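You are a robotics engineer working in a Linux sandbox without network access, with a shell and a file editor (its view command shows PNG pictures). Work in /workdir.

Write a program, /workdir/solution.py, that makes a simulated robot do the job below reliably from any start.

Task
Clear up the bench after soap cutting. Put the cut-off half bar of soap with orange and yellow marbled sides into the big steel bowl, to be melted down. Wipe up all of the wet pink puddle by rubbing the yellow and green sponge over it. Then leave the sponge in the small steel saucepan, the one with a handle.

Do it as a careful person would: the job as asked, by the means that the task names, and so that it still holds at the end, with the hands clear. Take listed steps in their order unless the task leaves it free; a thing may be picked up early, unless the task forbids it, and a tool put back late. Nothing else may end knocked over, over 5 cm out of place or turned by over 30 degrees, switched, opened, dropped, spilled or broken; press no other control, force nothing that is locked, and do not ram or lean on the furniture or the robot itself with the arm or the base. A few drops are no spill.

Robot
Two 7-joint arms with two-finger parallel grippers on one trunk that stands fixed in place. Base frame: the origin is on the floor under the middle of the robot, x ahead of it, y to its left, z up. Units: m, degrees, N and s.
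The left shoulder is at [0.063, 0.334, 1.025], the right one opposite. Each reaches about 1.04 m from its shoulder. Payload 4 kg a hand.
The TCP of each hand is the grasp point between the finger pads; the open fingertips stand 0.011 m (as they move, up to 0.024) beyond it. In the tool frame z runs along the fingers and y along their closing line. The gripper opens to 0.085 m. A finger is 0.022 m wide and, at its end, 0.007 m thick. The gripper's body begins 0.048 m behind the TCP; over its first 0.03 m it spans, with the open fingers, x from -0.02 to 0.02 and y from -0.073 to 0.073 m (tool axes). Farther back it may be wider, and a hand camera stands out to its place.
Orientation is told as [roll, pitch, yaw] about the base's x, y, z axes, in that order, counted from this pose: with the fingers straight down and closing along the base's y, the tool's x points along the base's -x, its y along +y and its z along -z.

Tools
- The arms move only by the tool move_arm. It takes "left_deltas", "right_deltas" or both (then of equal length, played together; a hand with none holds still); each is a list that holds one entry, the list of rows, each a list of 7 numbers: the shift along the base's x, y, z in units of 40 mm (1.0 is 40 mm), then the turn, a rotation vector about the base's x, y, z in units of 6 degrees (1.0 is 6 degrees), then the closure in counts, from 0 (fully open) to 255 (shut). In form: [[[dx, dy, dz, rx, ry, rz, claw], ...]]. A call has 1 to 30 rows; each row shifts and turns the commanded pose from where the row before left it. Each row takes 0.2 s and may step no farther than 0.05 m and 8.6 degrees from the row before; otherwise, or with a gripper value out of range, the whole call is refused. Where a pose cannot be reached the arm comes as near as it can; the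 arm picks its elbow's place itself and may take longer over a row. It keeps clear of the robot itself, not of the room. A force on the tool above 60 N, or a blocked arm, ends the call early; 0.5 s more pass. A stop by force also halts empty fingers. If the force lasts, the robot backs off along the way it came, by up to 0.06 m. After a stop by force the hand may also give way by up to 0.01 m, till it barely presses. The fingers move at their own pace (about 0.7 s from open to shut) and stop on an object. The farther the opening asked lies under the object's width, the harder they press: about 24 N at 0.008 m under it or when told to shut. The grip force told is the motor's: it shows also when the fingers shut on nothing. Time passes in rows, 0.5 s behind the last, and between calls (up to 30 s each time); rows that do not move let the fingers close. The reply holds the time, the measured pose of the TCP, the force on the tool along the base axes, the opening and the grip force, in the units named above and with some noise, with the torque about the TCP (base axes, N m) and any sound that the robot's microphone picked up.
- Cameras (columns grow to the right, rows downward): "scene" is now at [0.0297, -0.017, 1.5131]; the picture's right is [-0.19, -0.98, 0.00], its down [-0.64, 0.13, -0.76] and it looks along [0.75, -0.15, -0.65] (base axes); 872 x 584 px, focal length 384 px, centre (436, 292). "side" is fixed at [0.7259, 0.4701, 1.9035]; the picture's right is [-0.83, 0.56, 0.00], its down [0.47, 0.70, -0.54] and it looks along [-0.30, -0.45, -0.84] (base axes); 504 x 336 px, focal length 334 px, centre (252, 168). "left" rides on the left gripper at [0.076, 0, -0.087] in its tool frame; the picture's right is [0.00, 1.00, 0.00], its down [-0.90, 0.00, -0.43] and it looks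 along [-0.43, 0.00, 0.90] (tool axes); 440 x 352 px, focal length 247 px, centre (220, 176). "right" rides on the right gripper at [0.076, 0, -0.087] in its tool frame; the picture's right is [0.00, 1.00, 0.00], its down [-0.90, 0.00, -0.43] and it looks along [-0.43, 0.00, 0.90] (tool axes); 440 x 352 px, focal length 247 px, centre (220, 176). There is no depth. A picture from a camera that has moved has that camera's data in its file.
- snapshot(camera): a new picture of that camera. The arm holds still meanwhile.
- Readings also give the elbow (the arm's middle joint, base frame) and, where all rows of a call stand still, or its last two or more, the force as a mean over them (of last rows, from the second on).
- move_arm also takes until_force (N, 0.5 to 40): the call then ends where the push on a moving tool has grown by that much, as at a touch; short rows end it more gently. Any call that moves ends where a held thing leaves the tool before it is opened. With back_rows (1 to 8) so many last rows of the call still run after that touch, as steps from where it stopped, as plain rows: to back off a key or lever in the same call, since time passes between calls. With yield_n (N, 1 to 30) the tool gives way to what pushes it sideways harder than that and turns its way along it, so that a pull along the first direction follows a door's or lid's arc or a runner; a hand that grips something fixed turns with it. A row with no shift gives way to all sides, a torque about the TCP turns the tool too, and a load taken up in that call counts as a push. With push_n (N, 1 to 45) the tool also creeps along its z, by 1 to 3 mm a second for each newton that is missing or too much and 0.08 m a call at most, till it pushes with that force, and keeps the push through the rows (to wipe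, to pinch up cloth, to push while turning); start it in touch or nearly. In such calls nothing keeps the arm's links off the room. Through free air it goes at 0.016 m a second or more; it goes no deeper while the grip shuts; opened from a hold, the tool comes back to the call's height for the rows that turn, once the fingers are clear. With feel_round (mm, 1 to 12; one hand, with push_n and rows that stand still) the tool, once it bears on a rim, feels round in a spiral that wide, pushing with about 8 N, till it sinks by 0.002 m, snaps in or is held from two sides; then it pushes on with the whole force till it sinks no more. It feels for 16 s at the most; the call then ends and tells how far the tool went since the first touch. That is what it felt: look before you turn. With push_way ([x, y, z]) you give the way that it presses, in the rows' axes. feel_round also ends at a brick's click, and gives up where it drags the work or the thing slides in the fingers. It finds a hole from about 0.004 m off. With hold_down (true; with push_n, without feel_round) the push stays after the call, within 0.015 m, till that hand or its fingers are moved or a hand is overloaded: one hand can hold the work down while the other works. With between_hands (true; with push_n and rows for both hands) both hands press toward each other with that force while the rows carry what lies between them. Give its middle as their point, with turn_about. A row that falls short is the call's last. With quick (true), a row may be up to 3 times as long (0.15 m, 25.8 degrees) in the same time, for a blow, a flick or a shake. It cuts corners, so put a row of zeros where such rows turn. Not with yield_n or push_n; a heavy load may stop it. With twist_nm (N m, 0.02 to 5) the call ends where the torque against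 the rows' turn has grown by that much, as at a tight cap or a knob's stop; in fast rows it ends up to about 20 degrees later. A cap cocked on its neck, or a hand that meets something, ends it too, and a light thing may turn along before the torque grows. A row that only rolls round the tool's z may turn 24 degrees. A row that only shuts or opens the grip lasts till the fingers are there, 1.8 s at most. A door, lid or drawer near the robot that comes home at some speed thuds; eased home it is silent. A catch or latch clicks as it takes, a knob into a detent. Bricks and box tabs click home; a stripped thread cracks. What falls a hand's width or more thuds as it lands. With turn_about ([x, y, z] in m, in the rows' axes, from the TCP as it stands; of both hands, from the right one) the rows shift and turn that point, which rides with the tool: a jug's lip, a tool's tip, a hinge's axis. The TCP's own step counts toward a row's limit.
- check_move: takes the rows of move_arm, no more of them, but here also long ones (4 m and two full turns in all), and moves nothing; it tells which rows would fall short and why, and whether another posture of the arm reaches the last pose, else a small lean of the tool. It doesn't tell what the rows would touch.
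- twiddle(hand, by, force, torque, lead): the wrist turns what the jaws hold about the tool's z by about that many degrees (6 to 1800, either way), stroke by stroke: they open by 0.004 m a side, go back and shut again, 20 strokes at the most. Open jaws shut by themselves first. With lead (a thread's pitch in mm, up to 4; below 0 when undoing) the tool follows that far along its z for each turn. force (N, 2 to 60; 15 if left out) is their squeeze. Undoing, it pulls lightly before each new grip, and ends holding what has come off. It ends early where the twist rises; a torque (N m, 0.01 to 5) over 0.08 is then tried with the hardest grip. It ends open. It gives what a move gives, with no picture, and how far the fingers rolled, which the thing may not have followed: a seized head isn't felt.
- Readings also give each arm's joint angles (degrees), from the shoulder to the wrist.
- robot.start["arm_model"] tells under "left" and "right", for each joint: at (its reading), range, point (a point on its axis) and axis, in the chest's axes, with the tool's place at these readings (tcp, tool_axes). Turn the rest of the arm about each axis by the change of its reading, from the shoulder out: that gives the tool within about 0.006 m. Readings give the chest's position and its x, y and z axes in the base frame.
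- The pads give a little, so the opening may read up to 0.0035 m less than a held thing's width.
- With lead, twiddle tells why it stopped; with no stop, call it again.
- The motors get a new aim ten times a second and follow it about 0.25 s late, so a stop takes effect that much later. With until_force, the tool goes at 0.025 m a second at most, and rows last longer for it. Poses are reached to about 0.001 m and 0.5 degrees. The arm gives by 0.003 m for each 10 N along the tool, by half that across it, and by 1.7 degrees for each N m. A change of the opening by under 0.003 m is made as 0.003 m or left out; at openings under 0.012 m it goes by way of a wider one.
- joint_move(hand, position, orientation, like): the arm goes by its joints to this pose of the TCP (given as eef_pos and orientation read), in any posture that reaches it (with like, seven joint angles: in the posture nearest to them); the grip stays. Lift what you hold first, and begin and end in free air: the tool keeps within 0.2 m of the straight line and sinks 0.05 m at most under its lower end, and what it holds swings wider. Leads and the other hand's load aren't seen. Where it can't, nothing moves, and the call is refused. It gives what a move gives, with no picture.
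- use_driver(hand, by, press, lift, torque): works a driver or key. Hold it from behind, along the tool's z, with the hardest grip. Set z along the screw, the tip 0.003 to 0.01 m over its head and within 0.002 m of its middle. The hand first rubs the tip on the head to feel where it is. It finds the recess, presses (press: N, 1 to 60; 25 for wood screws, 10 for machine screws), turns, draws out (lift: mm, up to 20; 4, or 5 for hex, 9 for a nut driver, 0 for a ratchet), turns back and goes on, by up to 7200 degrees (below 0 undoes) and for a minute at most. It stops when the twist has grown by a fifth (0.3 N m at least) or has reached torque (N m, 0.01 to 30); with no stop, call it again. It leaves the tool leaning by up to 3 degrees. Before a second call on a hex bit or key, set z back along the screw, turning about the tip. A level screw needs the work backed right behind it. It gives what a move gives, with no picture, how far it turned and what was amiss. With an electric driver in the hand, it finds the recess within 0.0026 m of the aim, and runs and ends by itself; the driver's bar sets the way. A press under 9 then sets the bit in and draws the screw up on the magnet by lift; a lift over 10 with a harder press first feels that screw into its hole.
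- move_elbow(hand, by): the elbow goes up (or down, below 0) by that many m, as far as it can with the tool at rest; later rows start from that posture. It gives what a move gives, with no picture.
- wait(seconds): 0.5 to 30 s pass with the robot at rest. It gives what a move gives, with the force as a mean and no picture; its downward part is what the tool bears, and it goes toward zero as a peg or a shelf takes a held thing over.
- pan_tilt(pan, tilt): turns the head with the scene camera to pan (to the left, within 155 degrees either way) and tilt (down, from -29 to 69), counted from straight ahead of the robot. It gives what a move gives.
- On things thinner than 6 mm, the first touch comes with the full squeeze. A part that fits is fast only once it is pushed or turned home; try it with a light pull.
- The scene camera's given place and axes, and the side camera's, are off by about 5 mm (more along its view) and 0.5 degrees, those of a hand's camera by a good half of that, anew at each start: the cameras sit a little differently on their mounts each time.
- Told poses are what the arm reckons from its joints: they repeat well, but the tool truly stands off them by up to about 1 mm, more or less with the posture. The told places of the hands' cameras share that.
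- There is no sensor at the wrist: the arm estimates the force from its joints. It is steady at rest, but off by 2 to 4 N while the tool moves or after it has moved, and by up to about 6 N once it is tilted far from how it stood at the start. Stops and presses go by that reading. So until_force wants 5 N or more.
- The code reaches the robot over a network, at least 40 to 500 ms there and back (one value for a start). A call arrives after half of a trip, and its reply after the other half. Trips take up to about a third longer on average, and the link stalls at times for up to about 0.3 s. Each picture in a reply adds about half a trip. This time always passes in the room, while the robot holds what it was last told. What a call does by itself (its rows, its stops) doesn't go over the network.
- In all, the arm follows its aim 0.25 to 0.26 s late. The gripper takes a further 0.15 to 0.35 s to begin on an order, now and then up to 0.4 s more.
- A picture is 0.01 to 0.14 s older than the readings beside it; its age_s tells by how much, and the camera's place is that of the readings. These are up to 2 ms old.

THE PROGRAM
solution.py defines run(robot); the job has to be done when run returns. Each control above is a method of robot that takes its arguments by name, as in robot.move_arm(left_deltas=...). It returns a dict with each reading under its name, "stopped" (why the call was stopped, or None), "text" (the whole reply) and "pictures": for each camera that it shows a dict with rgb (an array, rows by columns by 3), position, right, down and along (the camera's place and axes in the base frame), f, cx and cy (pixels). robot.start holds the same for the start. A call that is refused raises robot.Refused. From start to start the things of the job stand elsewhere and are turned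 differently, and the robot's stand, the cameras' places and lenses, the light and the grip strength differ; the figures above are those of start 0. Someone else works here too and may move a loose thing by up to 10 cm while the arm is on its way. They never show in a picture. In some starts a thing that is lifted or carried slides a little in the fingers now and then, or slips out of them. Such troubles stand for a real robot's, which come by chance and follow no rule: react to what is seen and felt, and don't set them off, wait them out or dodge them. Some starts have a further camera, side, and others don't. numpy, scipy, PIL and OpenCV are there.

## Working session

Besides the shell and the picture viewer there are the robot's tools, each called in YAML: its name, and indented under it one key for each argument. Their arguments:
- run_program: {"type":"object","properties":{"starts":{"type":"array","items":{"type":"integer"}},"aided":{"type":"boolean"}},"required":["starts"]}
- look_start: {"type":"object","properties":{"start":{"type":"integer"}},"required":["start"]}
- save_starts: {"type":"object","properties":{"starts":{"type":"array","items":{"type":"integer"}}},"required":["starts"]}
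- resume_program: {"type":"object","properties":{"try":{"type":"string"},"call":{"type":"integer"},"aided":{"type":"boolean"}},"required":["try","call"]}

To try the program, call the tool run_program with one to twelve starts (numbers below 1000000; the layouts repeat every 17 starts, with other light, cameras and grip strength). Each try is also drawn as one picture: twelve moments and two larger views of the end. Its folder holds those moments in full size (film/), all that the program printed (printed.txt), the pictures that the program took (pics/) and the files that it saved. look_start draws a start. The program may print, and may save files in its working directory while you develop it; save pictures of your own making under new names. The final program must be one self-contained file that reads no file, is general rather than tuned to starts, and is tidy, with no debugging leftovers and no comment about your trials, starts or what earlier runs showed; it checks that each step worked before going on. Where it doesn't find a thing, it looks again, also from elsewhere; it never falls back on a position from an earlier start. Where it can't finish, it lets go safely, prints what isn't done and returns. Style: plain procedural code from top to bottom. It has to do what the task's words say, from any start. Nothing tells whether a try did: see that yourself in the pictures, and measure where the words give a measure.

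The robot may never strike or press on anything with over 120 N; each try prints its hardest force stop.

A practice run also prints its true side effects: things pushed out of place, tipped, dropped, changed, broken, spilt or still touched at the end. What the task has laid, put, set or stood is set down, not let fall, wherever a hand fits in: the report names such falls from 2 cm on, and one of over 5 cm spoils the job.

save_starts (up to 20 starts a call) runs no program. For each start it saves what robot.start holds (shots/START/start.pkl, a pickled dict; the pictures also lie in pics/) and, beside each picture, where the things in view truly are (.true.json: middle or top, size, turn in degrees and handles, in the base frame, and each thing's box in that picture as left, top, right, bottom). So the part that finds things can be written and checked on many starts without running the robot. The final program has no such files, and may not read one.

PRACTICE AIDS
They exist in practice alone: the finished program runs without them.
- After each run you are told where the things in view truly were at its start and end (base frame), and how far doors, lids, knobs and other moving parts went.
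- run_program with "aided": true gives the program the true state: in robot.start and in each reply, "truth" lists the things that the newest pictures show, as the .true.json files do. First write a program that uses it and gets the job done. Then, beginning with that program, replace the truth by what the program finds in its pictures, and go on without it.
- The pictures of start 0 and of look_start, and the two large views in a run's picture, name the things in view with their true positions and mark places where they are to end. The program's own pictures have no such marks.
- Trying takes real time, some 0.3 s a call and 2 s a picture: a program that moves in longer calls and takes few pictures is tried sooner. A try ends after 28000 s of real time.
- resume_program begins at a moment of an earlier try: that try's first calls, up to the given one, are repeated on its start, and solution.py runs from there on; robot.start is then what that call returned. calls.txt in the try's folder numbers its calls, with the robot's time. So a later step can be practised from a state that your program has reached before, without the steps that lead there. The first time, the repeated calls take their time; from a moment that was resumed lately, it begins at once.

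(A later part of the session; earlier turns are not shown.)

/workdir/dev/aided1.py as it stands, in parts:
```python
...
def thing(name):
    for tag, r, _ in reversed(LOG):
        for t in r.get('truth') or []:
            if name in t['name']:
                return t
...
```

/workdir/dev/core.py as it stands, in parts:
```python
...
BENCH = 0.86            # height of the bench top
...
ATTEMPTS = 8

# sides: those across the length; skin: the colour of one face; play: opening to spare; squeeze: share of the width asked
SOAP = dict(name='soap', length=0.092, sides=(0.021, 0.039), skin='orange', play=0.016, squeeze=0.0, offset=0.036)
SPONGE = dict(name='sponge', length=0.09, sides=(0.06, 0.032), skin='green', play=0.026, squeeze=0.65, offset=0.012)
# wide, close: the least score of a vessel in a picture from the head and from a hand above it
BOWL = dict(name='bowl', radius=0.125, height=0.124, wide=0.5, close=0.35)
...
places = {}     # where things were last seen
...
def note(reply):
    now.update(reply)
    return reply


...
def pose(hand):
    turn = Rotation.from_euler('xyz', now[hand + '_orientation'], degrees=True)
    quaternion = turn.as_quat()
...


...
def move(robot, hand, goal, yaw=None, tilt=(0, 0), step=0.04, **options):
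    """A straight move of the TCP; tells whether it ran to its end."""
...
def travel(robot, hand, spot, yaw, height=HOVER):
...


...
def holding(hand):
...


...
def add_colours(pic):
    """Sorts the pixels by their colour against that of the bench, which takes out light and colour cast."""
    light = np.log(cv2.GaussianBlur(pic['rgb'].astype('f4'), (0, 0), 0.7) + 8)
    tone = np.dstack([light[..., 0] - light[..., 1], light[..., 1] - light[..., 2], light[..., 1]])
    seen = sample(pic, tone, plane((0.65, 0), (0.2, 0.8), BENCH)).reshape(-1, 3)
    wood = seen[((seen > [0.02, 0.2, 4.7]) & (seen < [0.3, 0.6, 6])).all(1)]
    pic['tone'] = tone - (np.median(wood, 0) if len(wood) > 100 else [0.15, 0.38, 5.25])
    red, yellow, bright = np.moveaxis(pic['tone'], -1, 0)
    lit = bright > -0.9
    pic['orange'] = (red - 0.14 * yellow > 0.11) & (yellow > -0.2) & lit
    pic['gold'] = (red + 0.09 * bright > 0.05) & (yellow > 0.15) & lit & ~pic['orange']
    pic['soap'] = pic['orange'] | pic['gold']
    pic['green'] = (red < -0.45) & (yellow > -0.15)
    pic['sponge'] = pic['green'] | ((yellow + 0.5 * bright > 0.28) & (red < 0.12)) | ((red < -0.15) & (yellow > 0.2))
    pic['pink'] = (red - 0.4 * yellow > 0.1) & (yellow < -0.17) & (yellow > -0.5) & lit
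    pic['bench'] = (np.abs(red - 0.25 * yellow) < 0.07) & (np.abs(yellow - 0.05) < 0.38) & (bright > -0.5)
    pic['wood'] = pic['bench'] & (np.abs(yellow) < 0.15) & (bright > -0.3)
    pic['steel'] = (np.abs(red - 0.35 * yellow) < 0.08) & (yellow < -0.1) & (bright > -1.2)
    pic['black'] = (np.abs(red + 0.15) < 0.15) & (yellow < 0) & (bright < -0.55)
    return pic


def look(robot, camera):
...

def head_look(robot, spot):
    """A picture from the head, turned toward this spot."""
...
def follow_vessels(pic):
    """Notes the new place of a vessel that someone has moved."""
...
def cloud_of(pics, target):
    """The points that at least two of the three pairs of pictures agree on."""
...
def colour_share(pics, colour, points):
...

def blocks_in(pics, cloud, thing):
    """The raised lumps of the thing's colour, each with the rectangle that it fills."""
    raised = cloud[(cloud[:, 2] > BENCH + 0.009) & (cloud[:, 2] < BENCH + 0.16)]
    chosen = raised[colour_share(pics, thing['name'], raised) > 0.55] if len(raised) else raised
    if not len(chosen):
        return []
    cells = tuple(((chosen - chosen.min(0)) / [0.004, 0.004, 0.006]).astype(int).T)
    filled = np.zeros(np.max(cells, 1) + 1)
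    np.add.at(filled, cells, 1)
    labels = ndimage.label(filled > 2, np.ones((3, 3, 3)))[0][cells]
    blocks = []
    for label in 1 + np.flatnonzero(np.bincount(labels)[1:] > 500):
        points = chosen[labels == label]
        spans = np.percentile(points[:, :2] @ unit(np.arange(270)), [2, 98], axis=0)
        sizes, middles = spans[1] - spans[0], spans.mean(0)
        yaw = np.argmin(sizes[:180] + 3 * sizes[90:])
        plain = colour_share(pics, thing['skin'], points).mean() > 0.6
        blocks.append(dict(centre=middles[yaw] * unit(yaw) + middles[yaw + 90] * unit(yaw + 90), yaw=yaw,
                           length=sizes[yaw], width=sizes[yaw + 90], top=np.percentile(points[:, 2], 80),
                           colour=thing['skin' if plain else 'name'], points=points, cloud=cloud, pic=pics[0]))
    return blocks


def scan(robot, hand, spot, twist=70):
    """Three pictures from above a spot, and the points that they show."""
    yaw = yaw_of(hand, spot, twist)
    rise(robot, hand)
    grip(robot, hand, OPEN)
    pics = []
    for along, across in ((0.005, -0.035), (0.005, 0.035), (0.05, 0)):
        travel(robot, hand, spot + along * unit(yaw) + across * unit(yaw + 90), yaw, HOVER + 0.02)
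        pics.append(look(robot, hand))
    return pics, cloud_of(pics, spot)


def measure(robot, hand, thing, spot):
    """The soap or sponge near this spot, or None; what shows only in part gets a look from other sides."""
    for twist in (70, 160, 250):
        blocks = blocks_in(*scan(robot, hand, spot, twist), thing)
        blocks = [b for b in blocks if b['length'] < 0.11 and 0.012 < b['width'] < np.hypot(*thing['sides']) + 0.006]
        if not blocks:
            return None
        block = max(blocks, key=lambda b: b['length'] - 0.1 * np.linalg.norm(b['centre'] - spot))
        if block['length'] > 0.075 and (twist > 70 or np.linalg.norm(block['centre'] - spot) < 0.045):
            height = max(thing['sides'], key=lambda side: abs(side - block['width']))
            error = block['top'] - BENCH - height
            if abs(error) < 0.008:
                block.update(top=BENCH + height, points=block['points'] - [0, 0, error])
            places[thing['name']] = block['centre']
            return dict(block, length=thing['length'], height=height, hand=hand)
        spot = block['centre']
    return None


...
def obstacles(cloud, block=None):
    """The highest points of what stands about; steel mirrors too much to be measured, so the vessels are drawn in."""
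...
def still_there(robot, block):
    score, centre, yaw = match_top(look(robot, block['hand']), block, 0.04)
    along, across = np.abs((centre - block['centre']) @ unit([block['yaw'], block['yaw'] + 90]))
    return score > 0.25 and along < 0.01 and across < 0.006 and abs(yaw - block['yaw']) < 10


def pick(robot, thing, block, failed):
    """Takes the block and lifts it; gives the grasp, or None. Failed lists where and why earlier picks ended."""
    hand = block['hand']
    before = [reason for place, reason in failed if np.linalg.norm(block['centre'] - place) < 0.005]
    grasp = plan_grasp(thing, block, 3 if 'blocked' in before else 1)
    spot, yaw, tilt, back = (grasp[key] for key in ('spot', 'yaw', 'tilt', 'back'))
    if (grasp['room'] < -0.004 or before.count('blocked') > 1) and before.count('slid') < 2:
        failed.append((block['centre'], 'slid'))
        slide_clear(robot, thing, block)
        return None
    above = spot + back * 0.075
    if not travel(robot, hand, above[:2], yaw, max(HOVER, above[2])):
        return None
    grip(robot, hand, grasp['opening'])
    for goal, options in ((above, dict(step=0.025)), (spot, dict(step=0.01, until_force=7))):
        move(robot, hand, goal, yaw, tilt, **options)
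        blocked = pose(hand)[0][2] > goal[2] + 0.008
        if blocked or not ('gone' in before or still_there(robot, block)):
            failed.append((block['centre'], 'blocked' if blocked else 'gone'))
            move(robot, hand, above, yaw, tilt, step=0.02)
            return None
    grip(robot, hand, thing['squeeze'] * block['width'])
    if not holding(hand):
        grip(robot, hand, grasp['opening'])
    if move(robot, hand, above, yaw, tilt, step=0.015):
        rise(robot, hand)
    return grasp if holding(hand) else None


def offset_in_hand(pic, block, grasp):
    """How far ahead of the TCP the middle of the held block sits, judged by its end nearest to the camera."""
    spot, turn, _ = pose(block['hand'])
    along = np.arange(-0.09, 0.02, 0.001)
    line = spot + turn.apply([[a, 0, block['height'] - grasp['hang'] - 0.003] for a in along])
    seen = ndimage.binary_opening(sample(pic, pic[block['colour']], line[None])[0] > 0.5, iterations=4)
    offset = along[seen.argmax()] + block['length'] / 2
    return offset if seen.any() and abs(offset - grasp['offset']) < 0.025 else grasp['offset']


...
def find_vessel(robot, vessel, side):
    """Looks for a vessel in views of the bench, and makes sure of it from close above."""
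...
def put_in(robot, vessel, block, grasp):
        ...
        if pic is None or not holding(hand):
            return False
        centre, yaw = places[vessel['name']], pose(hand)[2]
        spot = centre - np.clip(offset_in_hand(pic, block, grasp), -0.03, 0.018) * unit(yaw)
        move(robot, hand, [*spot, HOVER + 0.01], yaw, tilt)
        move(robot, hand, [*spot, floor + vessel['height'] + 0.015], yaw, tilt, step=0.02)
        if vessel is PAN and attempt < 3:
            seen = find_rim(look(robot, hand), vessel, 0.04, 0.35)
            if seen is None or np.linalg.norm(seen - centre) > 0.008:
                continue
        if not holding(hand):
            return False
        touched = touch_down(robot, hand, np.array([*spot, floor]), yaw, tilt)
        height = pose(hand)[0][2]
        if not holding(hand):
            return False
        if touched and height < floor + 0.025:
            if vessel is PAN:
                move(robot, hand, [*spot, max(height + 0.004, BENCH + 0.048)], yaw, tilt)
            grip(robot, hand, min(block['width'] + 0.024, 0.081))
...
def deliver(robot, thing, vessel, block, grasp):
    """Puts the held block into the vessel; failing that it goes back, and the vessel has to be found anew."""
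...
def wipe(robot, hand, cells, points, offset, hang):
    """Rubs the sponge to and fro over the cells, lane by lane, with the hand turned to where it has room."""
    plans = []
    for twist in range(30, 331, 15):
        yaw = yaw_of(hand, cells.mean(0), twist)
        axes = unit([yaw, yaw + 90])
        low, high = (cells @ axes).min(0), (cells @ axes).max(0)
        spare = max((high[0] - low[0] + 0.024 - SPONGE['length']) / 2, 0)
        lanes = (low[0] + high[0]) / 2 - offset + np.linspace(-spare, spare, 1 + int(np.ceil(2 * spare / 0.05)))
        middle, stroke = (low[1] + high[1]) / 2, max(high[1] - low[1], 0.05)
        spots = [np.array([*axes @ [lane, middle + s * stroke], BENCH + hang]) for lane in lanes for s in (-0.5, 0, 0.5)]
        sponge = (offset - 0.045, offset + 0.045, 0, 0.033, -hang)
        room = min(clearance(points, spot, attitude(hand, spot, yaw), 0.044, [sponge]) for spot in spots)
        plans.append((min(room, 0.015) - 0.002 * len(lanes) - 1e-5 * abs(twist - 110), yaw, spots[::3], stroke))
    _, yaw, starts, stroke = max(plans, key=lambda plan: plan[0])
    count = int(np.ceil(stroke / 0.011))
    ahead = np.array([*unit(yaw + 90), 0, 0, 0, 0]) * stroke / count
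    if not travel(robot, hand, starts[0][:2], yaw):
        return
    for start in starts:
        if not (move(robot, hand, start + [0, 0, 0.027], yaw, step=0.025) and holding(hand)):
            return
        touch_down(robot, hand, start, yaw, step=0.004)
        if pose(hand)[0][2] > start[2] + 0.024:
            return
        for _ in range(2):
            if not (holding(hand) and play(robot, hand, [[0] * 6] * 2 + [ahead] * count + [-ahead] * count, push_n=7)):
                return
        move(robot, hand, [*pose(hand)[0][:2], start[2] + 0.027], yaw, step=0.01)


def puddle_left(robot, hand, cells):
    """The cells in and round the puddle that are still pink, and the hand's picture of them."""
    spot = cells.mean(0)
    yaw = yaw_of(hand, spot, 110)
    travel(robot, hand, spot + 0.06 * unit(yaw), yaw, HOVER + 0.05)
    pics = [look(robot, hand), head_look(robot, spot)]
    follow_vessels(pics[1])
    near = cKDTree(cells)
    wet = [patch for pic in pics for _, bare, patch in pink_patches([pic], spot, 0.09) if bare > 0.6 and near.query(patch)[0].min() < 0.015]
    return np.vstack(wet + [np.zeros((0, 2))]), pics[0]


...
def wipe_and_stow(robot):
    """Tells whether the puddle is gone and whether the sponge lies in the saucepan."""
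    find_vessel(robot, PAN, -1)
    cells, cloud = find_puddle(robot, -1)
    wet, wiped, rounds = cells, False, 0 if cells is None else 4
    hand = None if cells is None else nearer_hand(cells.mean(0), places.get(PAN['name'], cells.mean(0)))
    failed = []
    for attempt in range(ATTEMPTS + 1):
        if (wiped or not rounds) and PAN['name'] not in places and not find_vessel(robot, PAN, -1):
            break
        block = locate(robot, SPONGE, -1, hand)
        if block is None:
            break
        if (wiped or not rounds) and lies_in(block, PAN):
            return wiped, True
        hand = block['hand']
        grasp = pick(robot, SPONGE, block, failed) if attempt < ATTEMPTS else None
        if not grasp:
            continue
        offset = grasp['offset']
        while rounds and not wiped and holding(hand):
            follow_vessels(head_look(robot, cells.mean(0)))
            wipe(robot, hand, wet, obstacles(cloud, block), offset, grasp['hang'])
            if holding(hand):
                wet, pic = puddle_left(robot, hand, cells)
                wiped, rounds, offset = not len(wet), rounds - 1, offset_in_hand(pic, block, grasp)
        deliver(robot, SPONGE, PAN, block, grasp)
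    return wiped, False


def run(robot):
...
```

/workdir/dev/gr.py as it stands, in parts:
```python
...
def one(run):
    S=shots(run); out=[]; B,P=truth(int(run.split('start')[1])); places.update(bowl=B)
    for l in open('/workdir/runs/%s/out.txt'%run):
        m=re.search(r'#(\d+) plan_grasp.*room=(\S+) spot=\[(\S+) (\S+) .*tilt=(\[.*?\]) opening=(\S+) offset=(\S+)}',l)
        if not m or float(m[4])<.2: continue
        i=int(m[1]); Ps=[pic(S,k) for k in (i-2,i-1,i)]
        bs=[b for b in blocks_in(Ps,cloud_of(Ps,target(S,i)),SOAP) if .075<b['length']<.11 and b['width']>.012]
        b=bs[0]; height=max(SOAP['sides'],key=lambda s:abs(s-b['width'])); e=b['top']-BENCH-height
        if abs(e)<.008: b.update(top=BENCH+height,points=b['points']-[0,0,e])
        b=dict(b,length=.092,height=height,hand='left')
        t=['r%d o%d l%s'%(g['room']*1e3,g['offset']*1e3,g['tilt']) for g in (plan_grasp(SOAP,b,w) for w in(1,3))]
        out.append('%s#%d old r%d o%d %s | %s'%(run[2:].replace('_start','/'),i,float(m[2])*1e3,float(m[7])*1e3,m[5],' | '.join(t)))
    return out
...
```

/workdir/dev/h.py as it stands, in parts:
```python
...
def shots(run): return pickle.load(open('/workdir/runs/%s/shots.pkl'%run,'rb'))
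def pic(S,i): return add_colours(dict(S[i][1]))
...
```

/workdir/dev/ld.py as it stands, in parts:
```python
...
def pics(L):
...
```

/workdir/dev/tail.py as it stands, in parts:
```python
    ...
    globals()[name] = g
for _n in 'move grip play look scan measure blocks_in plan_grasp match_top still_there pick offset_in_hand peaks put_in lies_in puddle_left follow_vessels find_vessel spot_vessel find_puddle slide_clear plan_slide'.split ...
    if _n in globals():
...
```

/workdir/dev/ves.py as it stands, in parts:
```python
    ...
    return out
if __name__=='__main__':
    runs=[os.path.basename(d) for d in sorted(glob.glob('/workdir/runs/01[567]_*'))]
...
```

```bash
cd /workdir/dev && for r in 018_start3 018_start9 018_start7 016_start22; do grep -B1 -A0 " play\[" ../runs/$r/out.txt | grep -v "^--" | head -3 | cut -c1-110; done; python3 - <<'E'
s=open('core.py').read()
def rep(a,b):
    global s
    assert s.count(a)==1,(s.count(a),a)
    s=s.replace(a,b)
def between(a,b,new):
    global s
    i=s.index(a); j=s.index(b,i); s=s[:i]+new+s[j:]
between("# sides: those across","# wide, close",'''# sides: the two across the length; colours: its colour class, then a looser one; skin: the colour of one face;
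# play: opening to spare; squeeze: share of the width asked; offset: farthest grip from the middle; bulge: of an end when held
SOAP = dict(name='soap', length=0.092, sides=(0.021, 0.039), colours=('soap', 'marbled'), skin='orange',
            play=0.016, squeeze=0.0, offset=0.036, bulge=0.0)
SPONGE = dict(name='sponge', length=0.09, sides=(0.06, 0.032), colours=('sponge',), skin='green',
              play=0.026, squeeze=0.65, offset=0.012, bulge=0.006)
''')
rep("""    pic['wood'] =""","""    pic['marbled'] = (pic['soap'] | pic['bench']) & ndimage.binary_dilation(pic['gold'], iterations=10)
    pic['wood'] =""")
rep('''def blocks_in(pics, cloud, thing):
    """The raised lumps of the thing's colour, each with the rectangle that it fills."""''','''def blocks_in(pics, cloud, thing, colour):
    """The raised lumps of this colour that are no larger than the thing, each with the rectangle that it fills."""''')
rep("colour_share(pics, thing['name'], raised)","colour_share(pics, colour, raised)")
rep("""colour=thing['skin' if plain else 'name'], points=points, cloud=cloud, pic=pics[0]))
    return blocks
""","""colour=thing['skin'] if plain else colour, points=points, cloud=cloud, pic=pics[0]))
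    return [b for b in blocks if b['length'] < 0.11 and 0.012 < b['width'] < np.hypot(*thing['sides']) + 0.006]
""")
rep("""        blocks = blocks_in(*scan(robot, hand, spot, twist), thing)
        blocks = [b for b in blocks if b['length'] < 0.11 and 0.012 < b['width'] < np.hypot(*thing['sides']) + 0.006]
        if not blocks:
            return None
        block = max(blocks, key=lambda b: b['length'] - 0.1 * np.linalg.norm(b['centre'] - spot))
        if block['length'] > 0.075 and (twist > 70 or np.linalg.norm(block['centre'] - spot) < 0.045):
""","""        block = best_block(*scan(robot, hand, spot, twist), thing, spot)
        if block is None:
            return None
        if block['length'] > 0.075 and (twist > 70 or np.linalg.norm(block['centre'] - spot) < 0.045):
""")
rep('''def scan(robot, hand, spot, twist=70):''','''def best_block(pics, cloud, thing, spot):
    """The longest lump near the spot; pale marbling looks like the bench, so a looser colour may fill it out."""
    best = None
    for colour in thing['colours']:
        blocks = blocks_in(pics, cloud, thing, colour)
        if best:
            blocks = [b for b in blocks if np.linalg.norm(b['centre'] - best['centre']) < 0.04]
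        best = max(blocks, key=lambda b: b['length'] - 0.1 * np.linalg.norm(b['centre'] - spot), default=best)
        if best is None or best['colour'] == thing['skin']:
            break
    return best


def scan(robot, hand, spot, twist=70):''')
rep("return dict(block, length=thing['length'], height=height, hand=hand)","return dict(block, length=thing['length'], height=height, bulge=thing['bulge'], hand=hand)")
rep("offset = along[seen.argmax()] + block['length'] / 2","offset = along[seen.argmax()] + block['length'] / 2 + block['bulge']")
rep("along < 0.01 and across < 0.006 and abs(yaw - block['yaw']) < 10","along < 0.012 and across < 0.009 and abs(yaw - block['yaw']) < 13")
rep("not ('gone' in before or still_there(robot, block))","not (before.count('gone') > 1 or still_there(robot, block))")
rep("""            if seen is None or np.linalg.norm(seen - centre) > 0.008:
                continue
""","""            if seen is None or np.linalg.norm(seen - centre) > 0.008:
                continue
            spot = spot + (seen - centre) / 2
""")
open('core.py','w').write(s)
E
cat > fl.py <<'E'
from ves import *
import re
def one(run):
    S=shots(run); out=[]
    for l in open('/workdir/runs/%s/out.txt'%run):
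        m=re.search(r'#(\d+) scan\[\[(\S+) (\S+)\]',l)
        if not m or float(m[3])<-0.02: continue
        i=int(m[1]); Ps=[pic(S,k) for k in (i-2,i-1,i)]; spot=np.array([float(m[2]),float(m[3])])
        b=best_block(Ps,cloud_of(Ps,spot),SOAP,spot)
        out.append((run[2:].replace('_start','/')+'#%d'%i,b and (b['colour'],b['length']*1e3,b['width']*1e3,(b['top']-BENCH)*1e3)))
    return out
if __name__=='__main__':
    runs=[os.path.basename(d) for d in sorted(glob.glob('/workdir/runs/01[678]_*'))]
    R=sum(Pool(2).map(one,runs),[])
    o=np.array([b[1:] for n,b in R if b and b[0]=='orange']); print('orange',len(o),np.percentile(o,[0,10,50,100],axis=0).round(0).tolist())
    print(' '.join('%s:%s'%(n,b and '%s,%d,%d,%d'%(b[0][0],*b[1:])) for n,b in R if not b or b[0]!='orange' or b[1]<75))
E
python3 fl.py
```

```text
 248.8 #55 move[[0.565 -0.125 0.874] -116.281 [0 0] 0.004] -> False at [0.565 -0.125 0.901] [   0.    0. -116.
 252.6 #55 play[] -> True at [0.568 -0.126 0.894] [   1.    0. -117.] F[ 4. -1.  6.] w0.041 f8 
 257.2 #55 play[] -> False at [0.569 -0.126 0.900] [   1.    1. -117.] F[2. 0. 4.] w0.042 f7 stopped: forced, 
 139.0 #29 move[[0.676 -0.077 0.874] -232.957 [0 0] 0.004] -> False at [0.676 -0.077 0.901] [ -0.   0. 127.] F
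 142.8 #29 play[] -> True at [0.675 -0.079 0.892] [ -0.   0. 127.] F[-4. -3.  6.] w0.042 f9 
 149.2 #29 play[] -> False at [0.632 -0.112 0.898] [ -1.   0. 127.] F[-2. -1.  3.] w0.042 f7 stopped: forced, 
 151.3 #29 move[[0.722 -0.167 0.874] -213.249 [0 0] 0.004] -> False at [0.722 -0.166 0.900] [ -0.  -0. 147.] F
 158.6 #29 play[] -> False at [0.693 -0.214 0.900] [ -0.   0. 147.] F[-1. -1.  5.] w0.042 f6 stopped: forced, 
 114.6 #22 move[[0.622 -0.121 0.882] -221.025] -> False at [0.624 -0.121 0.902] [  0.   0. 139.] F[-0.  0.  2.
 118.6 #22 play[] -> True at [0.623 -0.123 0.895] [  0.   0. 139.] F[-2. -3.  7.] w0.039 f8 
 122.5 #22 play[] -> True at [0.623 -0.124 0.894] [  0.   0. 138.] F[-3. -3.  7.] w0.040 f9 multiprocessing.pool.RemoteTraceback: 
"""
Traceback (most recent call last):
  File "/workdir/dev/fl.py", line 7, in one
    if not m or float(m[3])<-0.02: continue
                ~~~~~^^^^^^
ValueError: could not convert string to float: '0.460]'
"""

The above exception was the direct cause of the following exception:

Traceback (most recent call last):
  File "/workdir/dev/fl.py", line 14, in <module>
    R=sum(Pool(2).map(one,runs),[])
          ~~~~~~~~~~~^^^^^^^^^^
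ValueError: could not convert string to float: '0.460]'
```

```bash
cd /workdir/dev && sed -i 's/scan\\\[\\\[(\\S+) (\\S+)\\\]/scan\\[\\[(\\S+) ([-.\\d]+)/' fl.py && python3 fl.py 2>&1 | tail -3; python3 - <<'E'
s=open('core.py').read()
def between(a,b,new):
    global s
    i=s.index(a); j=s.index(b,i); s=s[:i]+new+s[j:]
between("    if not travel(robot, hand, starts[0][:2], yaw):","def puddle_left(",'''    if not travel(robot, hand, starts[0][:2], yaw):
        return False
    for start in starts:
        if not (move(robot, hand, start + [0, 0, 0.027], yaw, step=0.025) and holding(hand)):
            return False
        touch_down(robot, hand, start, yaw, step=0.004)
        if pose(hand)[0][2] > start[2] + 0.024:
            return False
        for _ in range(2):
            if not (holding(hand) and play(robot, hand, [[0] * 6] * 2 + [ahead] * count + [-ahead] * count, push_n=7)):
                return False
        move(robot, hand, [*pose(hand)[0][:2], start[2] + 0.027], yaw, step=0.01)
    return True


''')
s=s.replace('''with the hand turned to where it has room."""''','''with the hand turned to where it has room.

    Tells whether all strokes were made."""''')
between("        while rounds and not wiped and holding(hand):","        deliver(robot, SPONGE",'''        while rounds and not wiped and holding(hand):
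            follow_vessels(head_look(robot, cells.mean(0)))
            rounds -= 1
            if wipe(robot, hand, wet, obstacles(cloud, block), offset, grasp['hang']):
                wet, pic = puddle_left(robot, hand, cells)
                wiped, offset = not len(wet), offset_in_hand(pic, block, grasp)
''')
s=s.replace("0 if cells is None else 4","0 if cells is None else ATTEMPTS")
open('core.py','w').write(s)
E
cat > exp.py <<'E'


# ---- experiment: touch down in the middle of the puddle, wait, then rub
def soap_into_bowl(robot):
    return find_vessel(robot, BOWL, 1)
_td = touch_down
_fp = find_puddle
PUD = []
def find_puddle(robot, side):
    r = _fp(robot, side); PUD.append(r[0].mean(0)); return r
def touch_down(robot, hand, spot, yaw, tilt=(0, 0), step=0.008):
    if step == 0.004 and PUD[0][0] > 0:
        if places['bowl'][1] < 0.05:
            print('middle first')
            move(robot, hand, [*PUD[0], spot[2] + 0.027], yaw)
            _td(robot, hand, np.array([*PUD[0], spot[2]]), yaw, tilt, step)
            note(robot.wait(seconds=8))
            move(robot, hand, [*PUD[0], spot[2] + 0.027], yaw)
            move(robot, hand, spot + [0, 0, 0.027], yaw)
        else:
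            print('wait at the edge')
            r = _td(robot, hand, spot, yaw, tilt, step)
            note(robot.wait(seconds=8))
            look(robot, 'scene')
            return r
    return _td(robot, hand, spot, yaw, tilt, step)
E
cat core.py exp.py tail.py > ../solution.py
```

```text
orange 85 [[41.0, 16.0, 29.0], [85.0, 19.0, 34.0], [87.0, 21.0, 39.0], [92.0, 25.0, 94.0]]
6/28#9:o,40,24,34 7/10#16:o,74,19,45 7/2#10:m,93,43,24 7/2#17:m,88,38,25 7/4#15:m,91,40,25 7/4#18:m,87,42,26 7/4#21:m,94,44,25 7/4#26:m,90,40,24 7/4#30:m,84,36,28 7/6#10:None 8/16#10:None 8/16#14:m,38,38,86 8/16#17:None 8/16#23:None 8/3#10:m,80,42,26 8/3#13:m,84,37,24 8/3#16:m,91,39,24 8/3#20:m,91,42,25 8/3#24:m,85,33,26 8/3#27:m,85,34,27 8/3#30:m,81,34,28 8/3#35:None 8/8#18:m,46,33,87 8/8#21:m,64,35,86 8/8#24:m,64,36,83 8/8#28:None 8/8#33:None 8/8#38:m,53,36,87 8/8#41:m,60,36,86 8/8#44:m,64,37,81
```

run_program:
  starts: [0,1]

```text
start 0: the program ran to its end; ended at 176 s after 85 calls; force stops 0; side effects: none; picture: runs/019_start0/film.png
truly, at the start (base frame, m): marbled soap half bar middle [0.496, 0.359, 0.879], turned -90.0 degrees; steel mixing bowl middle [0.593, 0.007, 0.922], turned 178.0 degrees; sponge middle [0.534, -0.271, 0.876]; milk pan middle [0.536, -0.498, 0.909], turned -56.0 degrees; tar soap bar middle [0.54, 0.217, 0.9], turned -90.0 degrees; tar soap bar middle [0.536, 0.211, 0.873], turned -90.0 degrees; plain soap bar middle [0.579, 0.373, 0.929], turned -90.0 degrees; charcoal soap bar middle [0.63, 0.299, 0.893], turned -90.0 degrees
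truly, at the end (base frame, m): marbled soap half bar middle [0.496, 0.359, 0.879], turned -90.0 degrees; steel mixing bowl middle [0.593, 0.007, 0.922], turned 178.0 degrees; sponge middle [0.496, -0.437, 0.881]; milk pan middle [0.536, -0.498, 0.909], turned -56.0 degrees; clay soap bar middle [0.558, 0.514, 0.893], turned -90.0 degrees; plain soap bar middle [0.579, 0.373, 0.929], turned -90.0 degrees; clay soap bar middle [0.58, 0.514, 0.893], turned -90.0 degrees; plain soap bar middle [0.577, 0.39, 0.9], turned -90.0 degrees; rose soap bar middle [0.602, 0.515, 0.893], turned -90.0 degrees; rose soap bar middle [0.622, 0.514, 0.892], turned -90.0 degrees; plain soap bar middle [0.577, 0.391, 0.873], turned -90.0 degrees; rose soap bar middle [0.645, 0.514, 0.892], turned -90.0 degrees; sage soap bar middle [0.645, 0.41, 0.893], turned -90.0 degrees; rose soap bar middle [0.671, 0.515, 0.893], turned -90.0 degrees; sage soap bar middle [0.669, 0.409, 0.893], turned -90.0 degrees; oat soap bar middle [0.697, 0.515, 0.893], turned -90.0 degrees
truly, parts that move: press ram slides from 0 (shut) to 38 (open) mm: -0 at the start, -0 to -0 on the way, -0 at the end; press lever turns from 0 (shut) to 90 (open) degrees: -0 at the start, -0 to -0 on the way, -0 at the end; kitchen scale tare button slides from 0 (shut) to 2 (open) mm: -0 at the start, -0 to -0 on the way, -0 at the end
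middle first
middle first

start 1: the program ran to its end; ended at 148 s after 79 calls; force stops 0; side effects: none; picture: runs/019_start1/film.png
truly, at the start (base frame, m): marbled soap half bar middle [0.431, 0.471, 0.879], turned -95.0 degrees; steel mixing bowl middle [0.57, 0.09, 0.922], turned -90.0 degrees; sponge middle [0.465, -0.142, 0.876]; milk pan middle [0.521, -0.418, 0.909], turned -142.0 degrees; tar soap bar middle [0.49, 0.267, 0.9], turned -90.0 degrees; tar soap bar middle [0.486, 0.261, 0.873], turned -90.0 degrees; plain soap bar middle [0.529, 0.423, 0.929], turned -90.0 degrees; charcoal soap bar middle [0.579, 0.349, 0.893], turned -90.0 degrees; plain soap bar middle [0.527, 0.44, 0.9], turned -90.0 degrees; plum soap bar middle [0.615, 0.352, 0.894], turned -90.0 degrees
truly, at the end (base frame, m): marbled soap half bar middle [0.431, 0.471, 0.879], turned -95.0 degrees; steel mixing bowl middle [0.57, 0.09, 0.922], turned -90.0 degrees; sponge middle [0.582, -0.376, 0.881]; milk pan middle [0.521, -0.418, 0.909], turned -142.0 degrees; plain soap bar middle [0.529, 0.423, 0.929], turned -90.0 degrees; plain soap bar middle [0.527, 0.44, 0.9], turned -90.0 degrees; clay soap bar middle [0.508, 0.564, 0.893], turned -90.0 degrees; clay soap bar middle [0.53, 0.564, 0.893], turned -90.0 degrees; rose soap bar middle [0.552, 0.565, 0.893], turned -90.0 degrees; plain soap bar middle [0.527, 0.441, 0.873], turned -90.0 degrees; rose soap bar middle [0.572, 0.564, 0.892], turned -90.0 degrees; sage soap bar middle [0.595, 0.46, 0.893], turned -90.0 degrees; rose soap bar middle [0.595, 0.564, 0.892], turned -90.0 degrees; sage soap bar middle [0.619, 0.459, 0.893], turned -90.0 degrees; rose soap bar middle [0.621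, 0.565, 0.893], turned -90.0 degrees; charcoal soap bar middle [0.579, 0.349, 0.893], turned -90.0 degrees
truly, parts that move: press ram slides from 0 (shut) to 38 (open) mm: -0 at the start, -0 to -0 on the way, -0 at the end; press lever turns from 0 (shut) to 90 (open) degrees: -0 at the start, -0 to -0 on the way, -0 at the end; kitchen scale tare button slides from 0 (shut) to 2 (open) mm: -0 at the start, -0 to -0 on the way, -0 at the end
wait at the edge
wait at the edge
```

```bash
cd /workdir/dev && sed -i "s/0 if cells is None else ATTEMPTS/0 if cells is None else 5/" core.py && sed -i 's/ blocks_in plan_grasp/ best_block plan_grasp/' tail.py && cp core.py core_v19.py && cat core.py tail.py > ../solution.py
```

```text
(no output)
```

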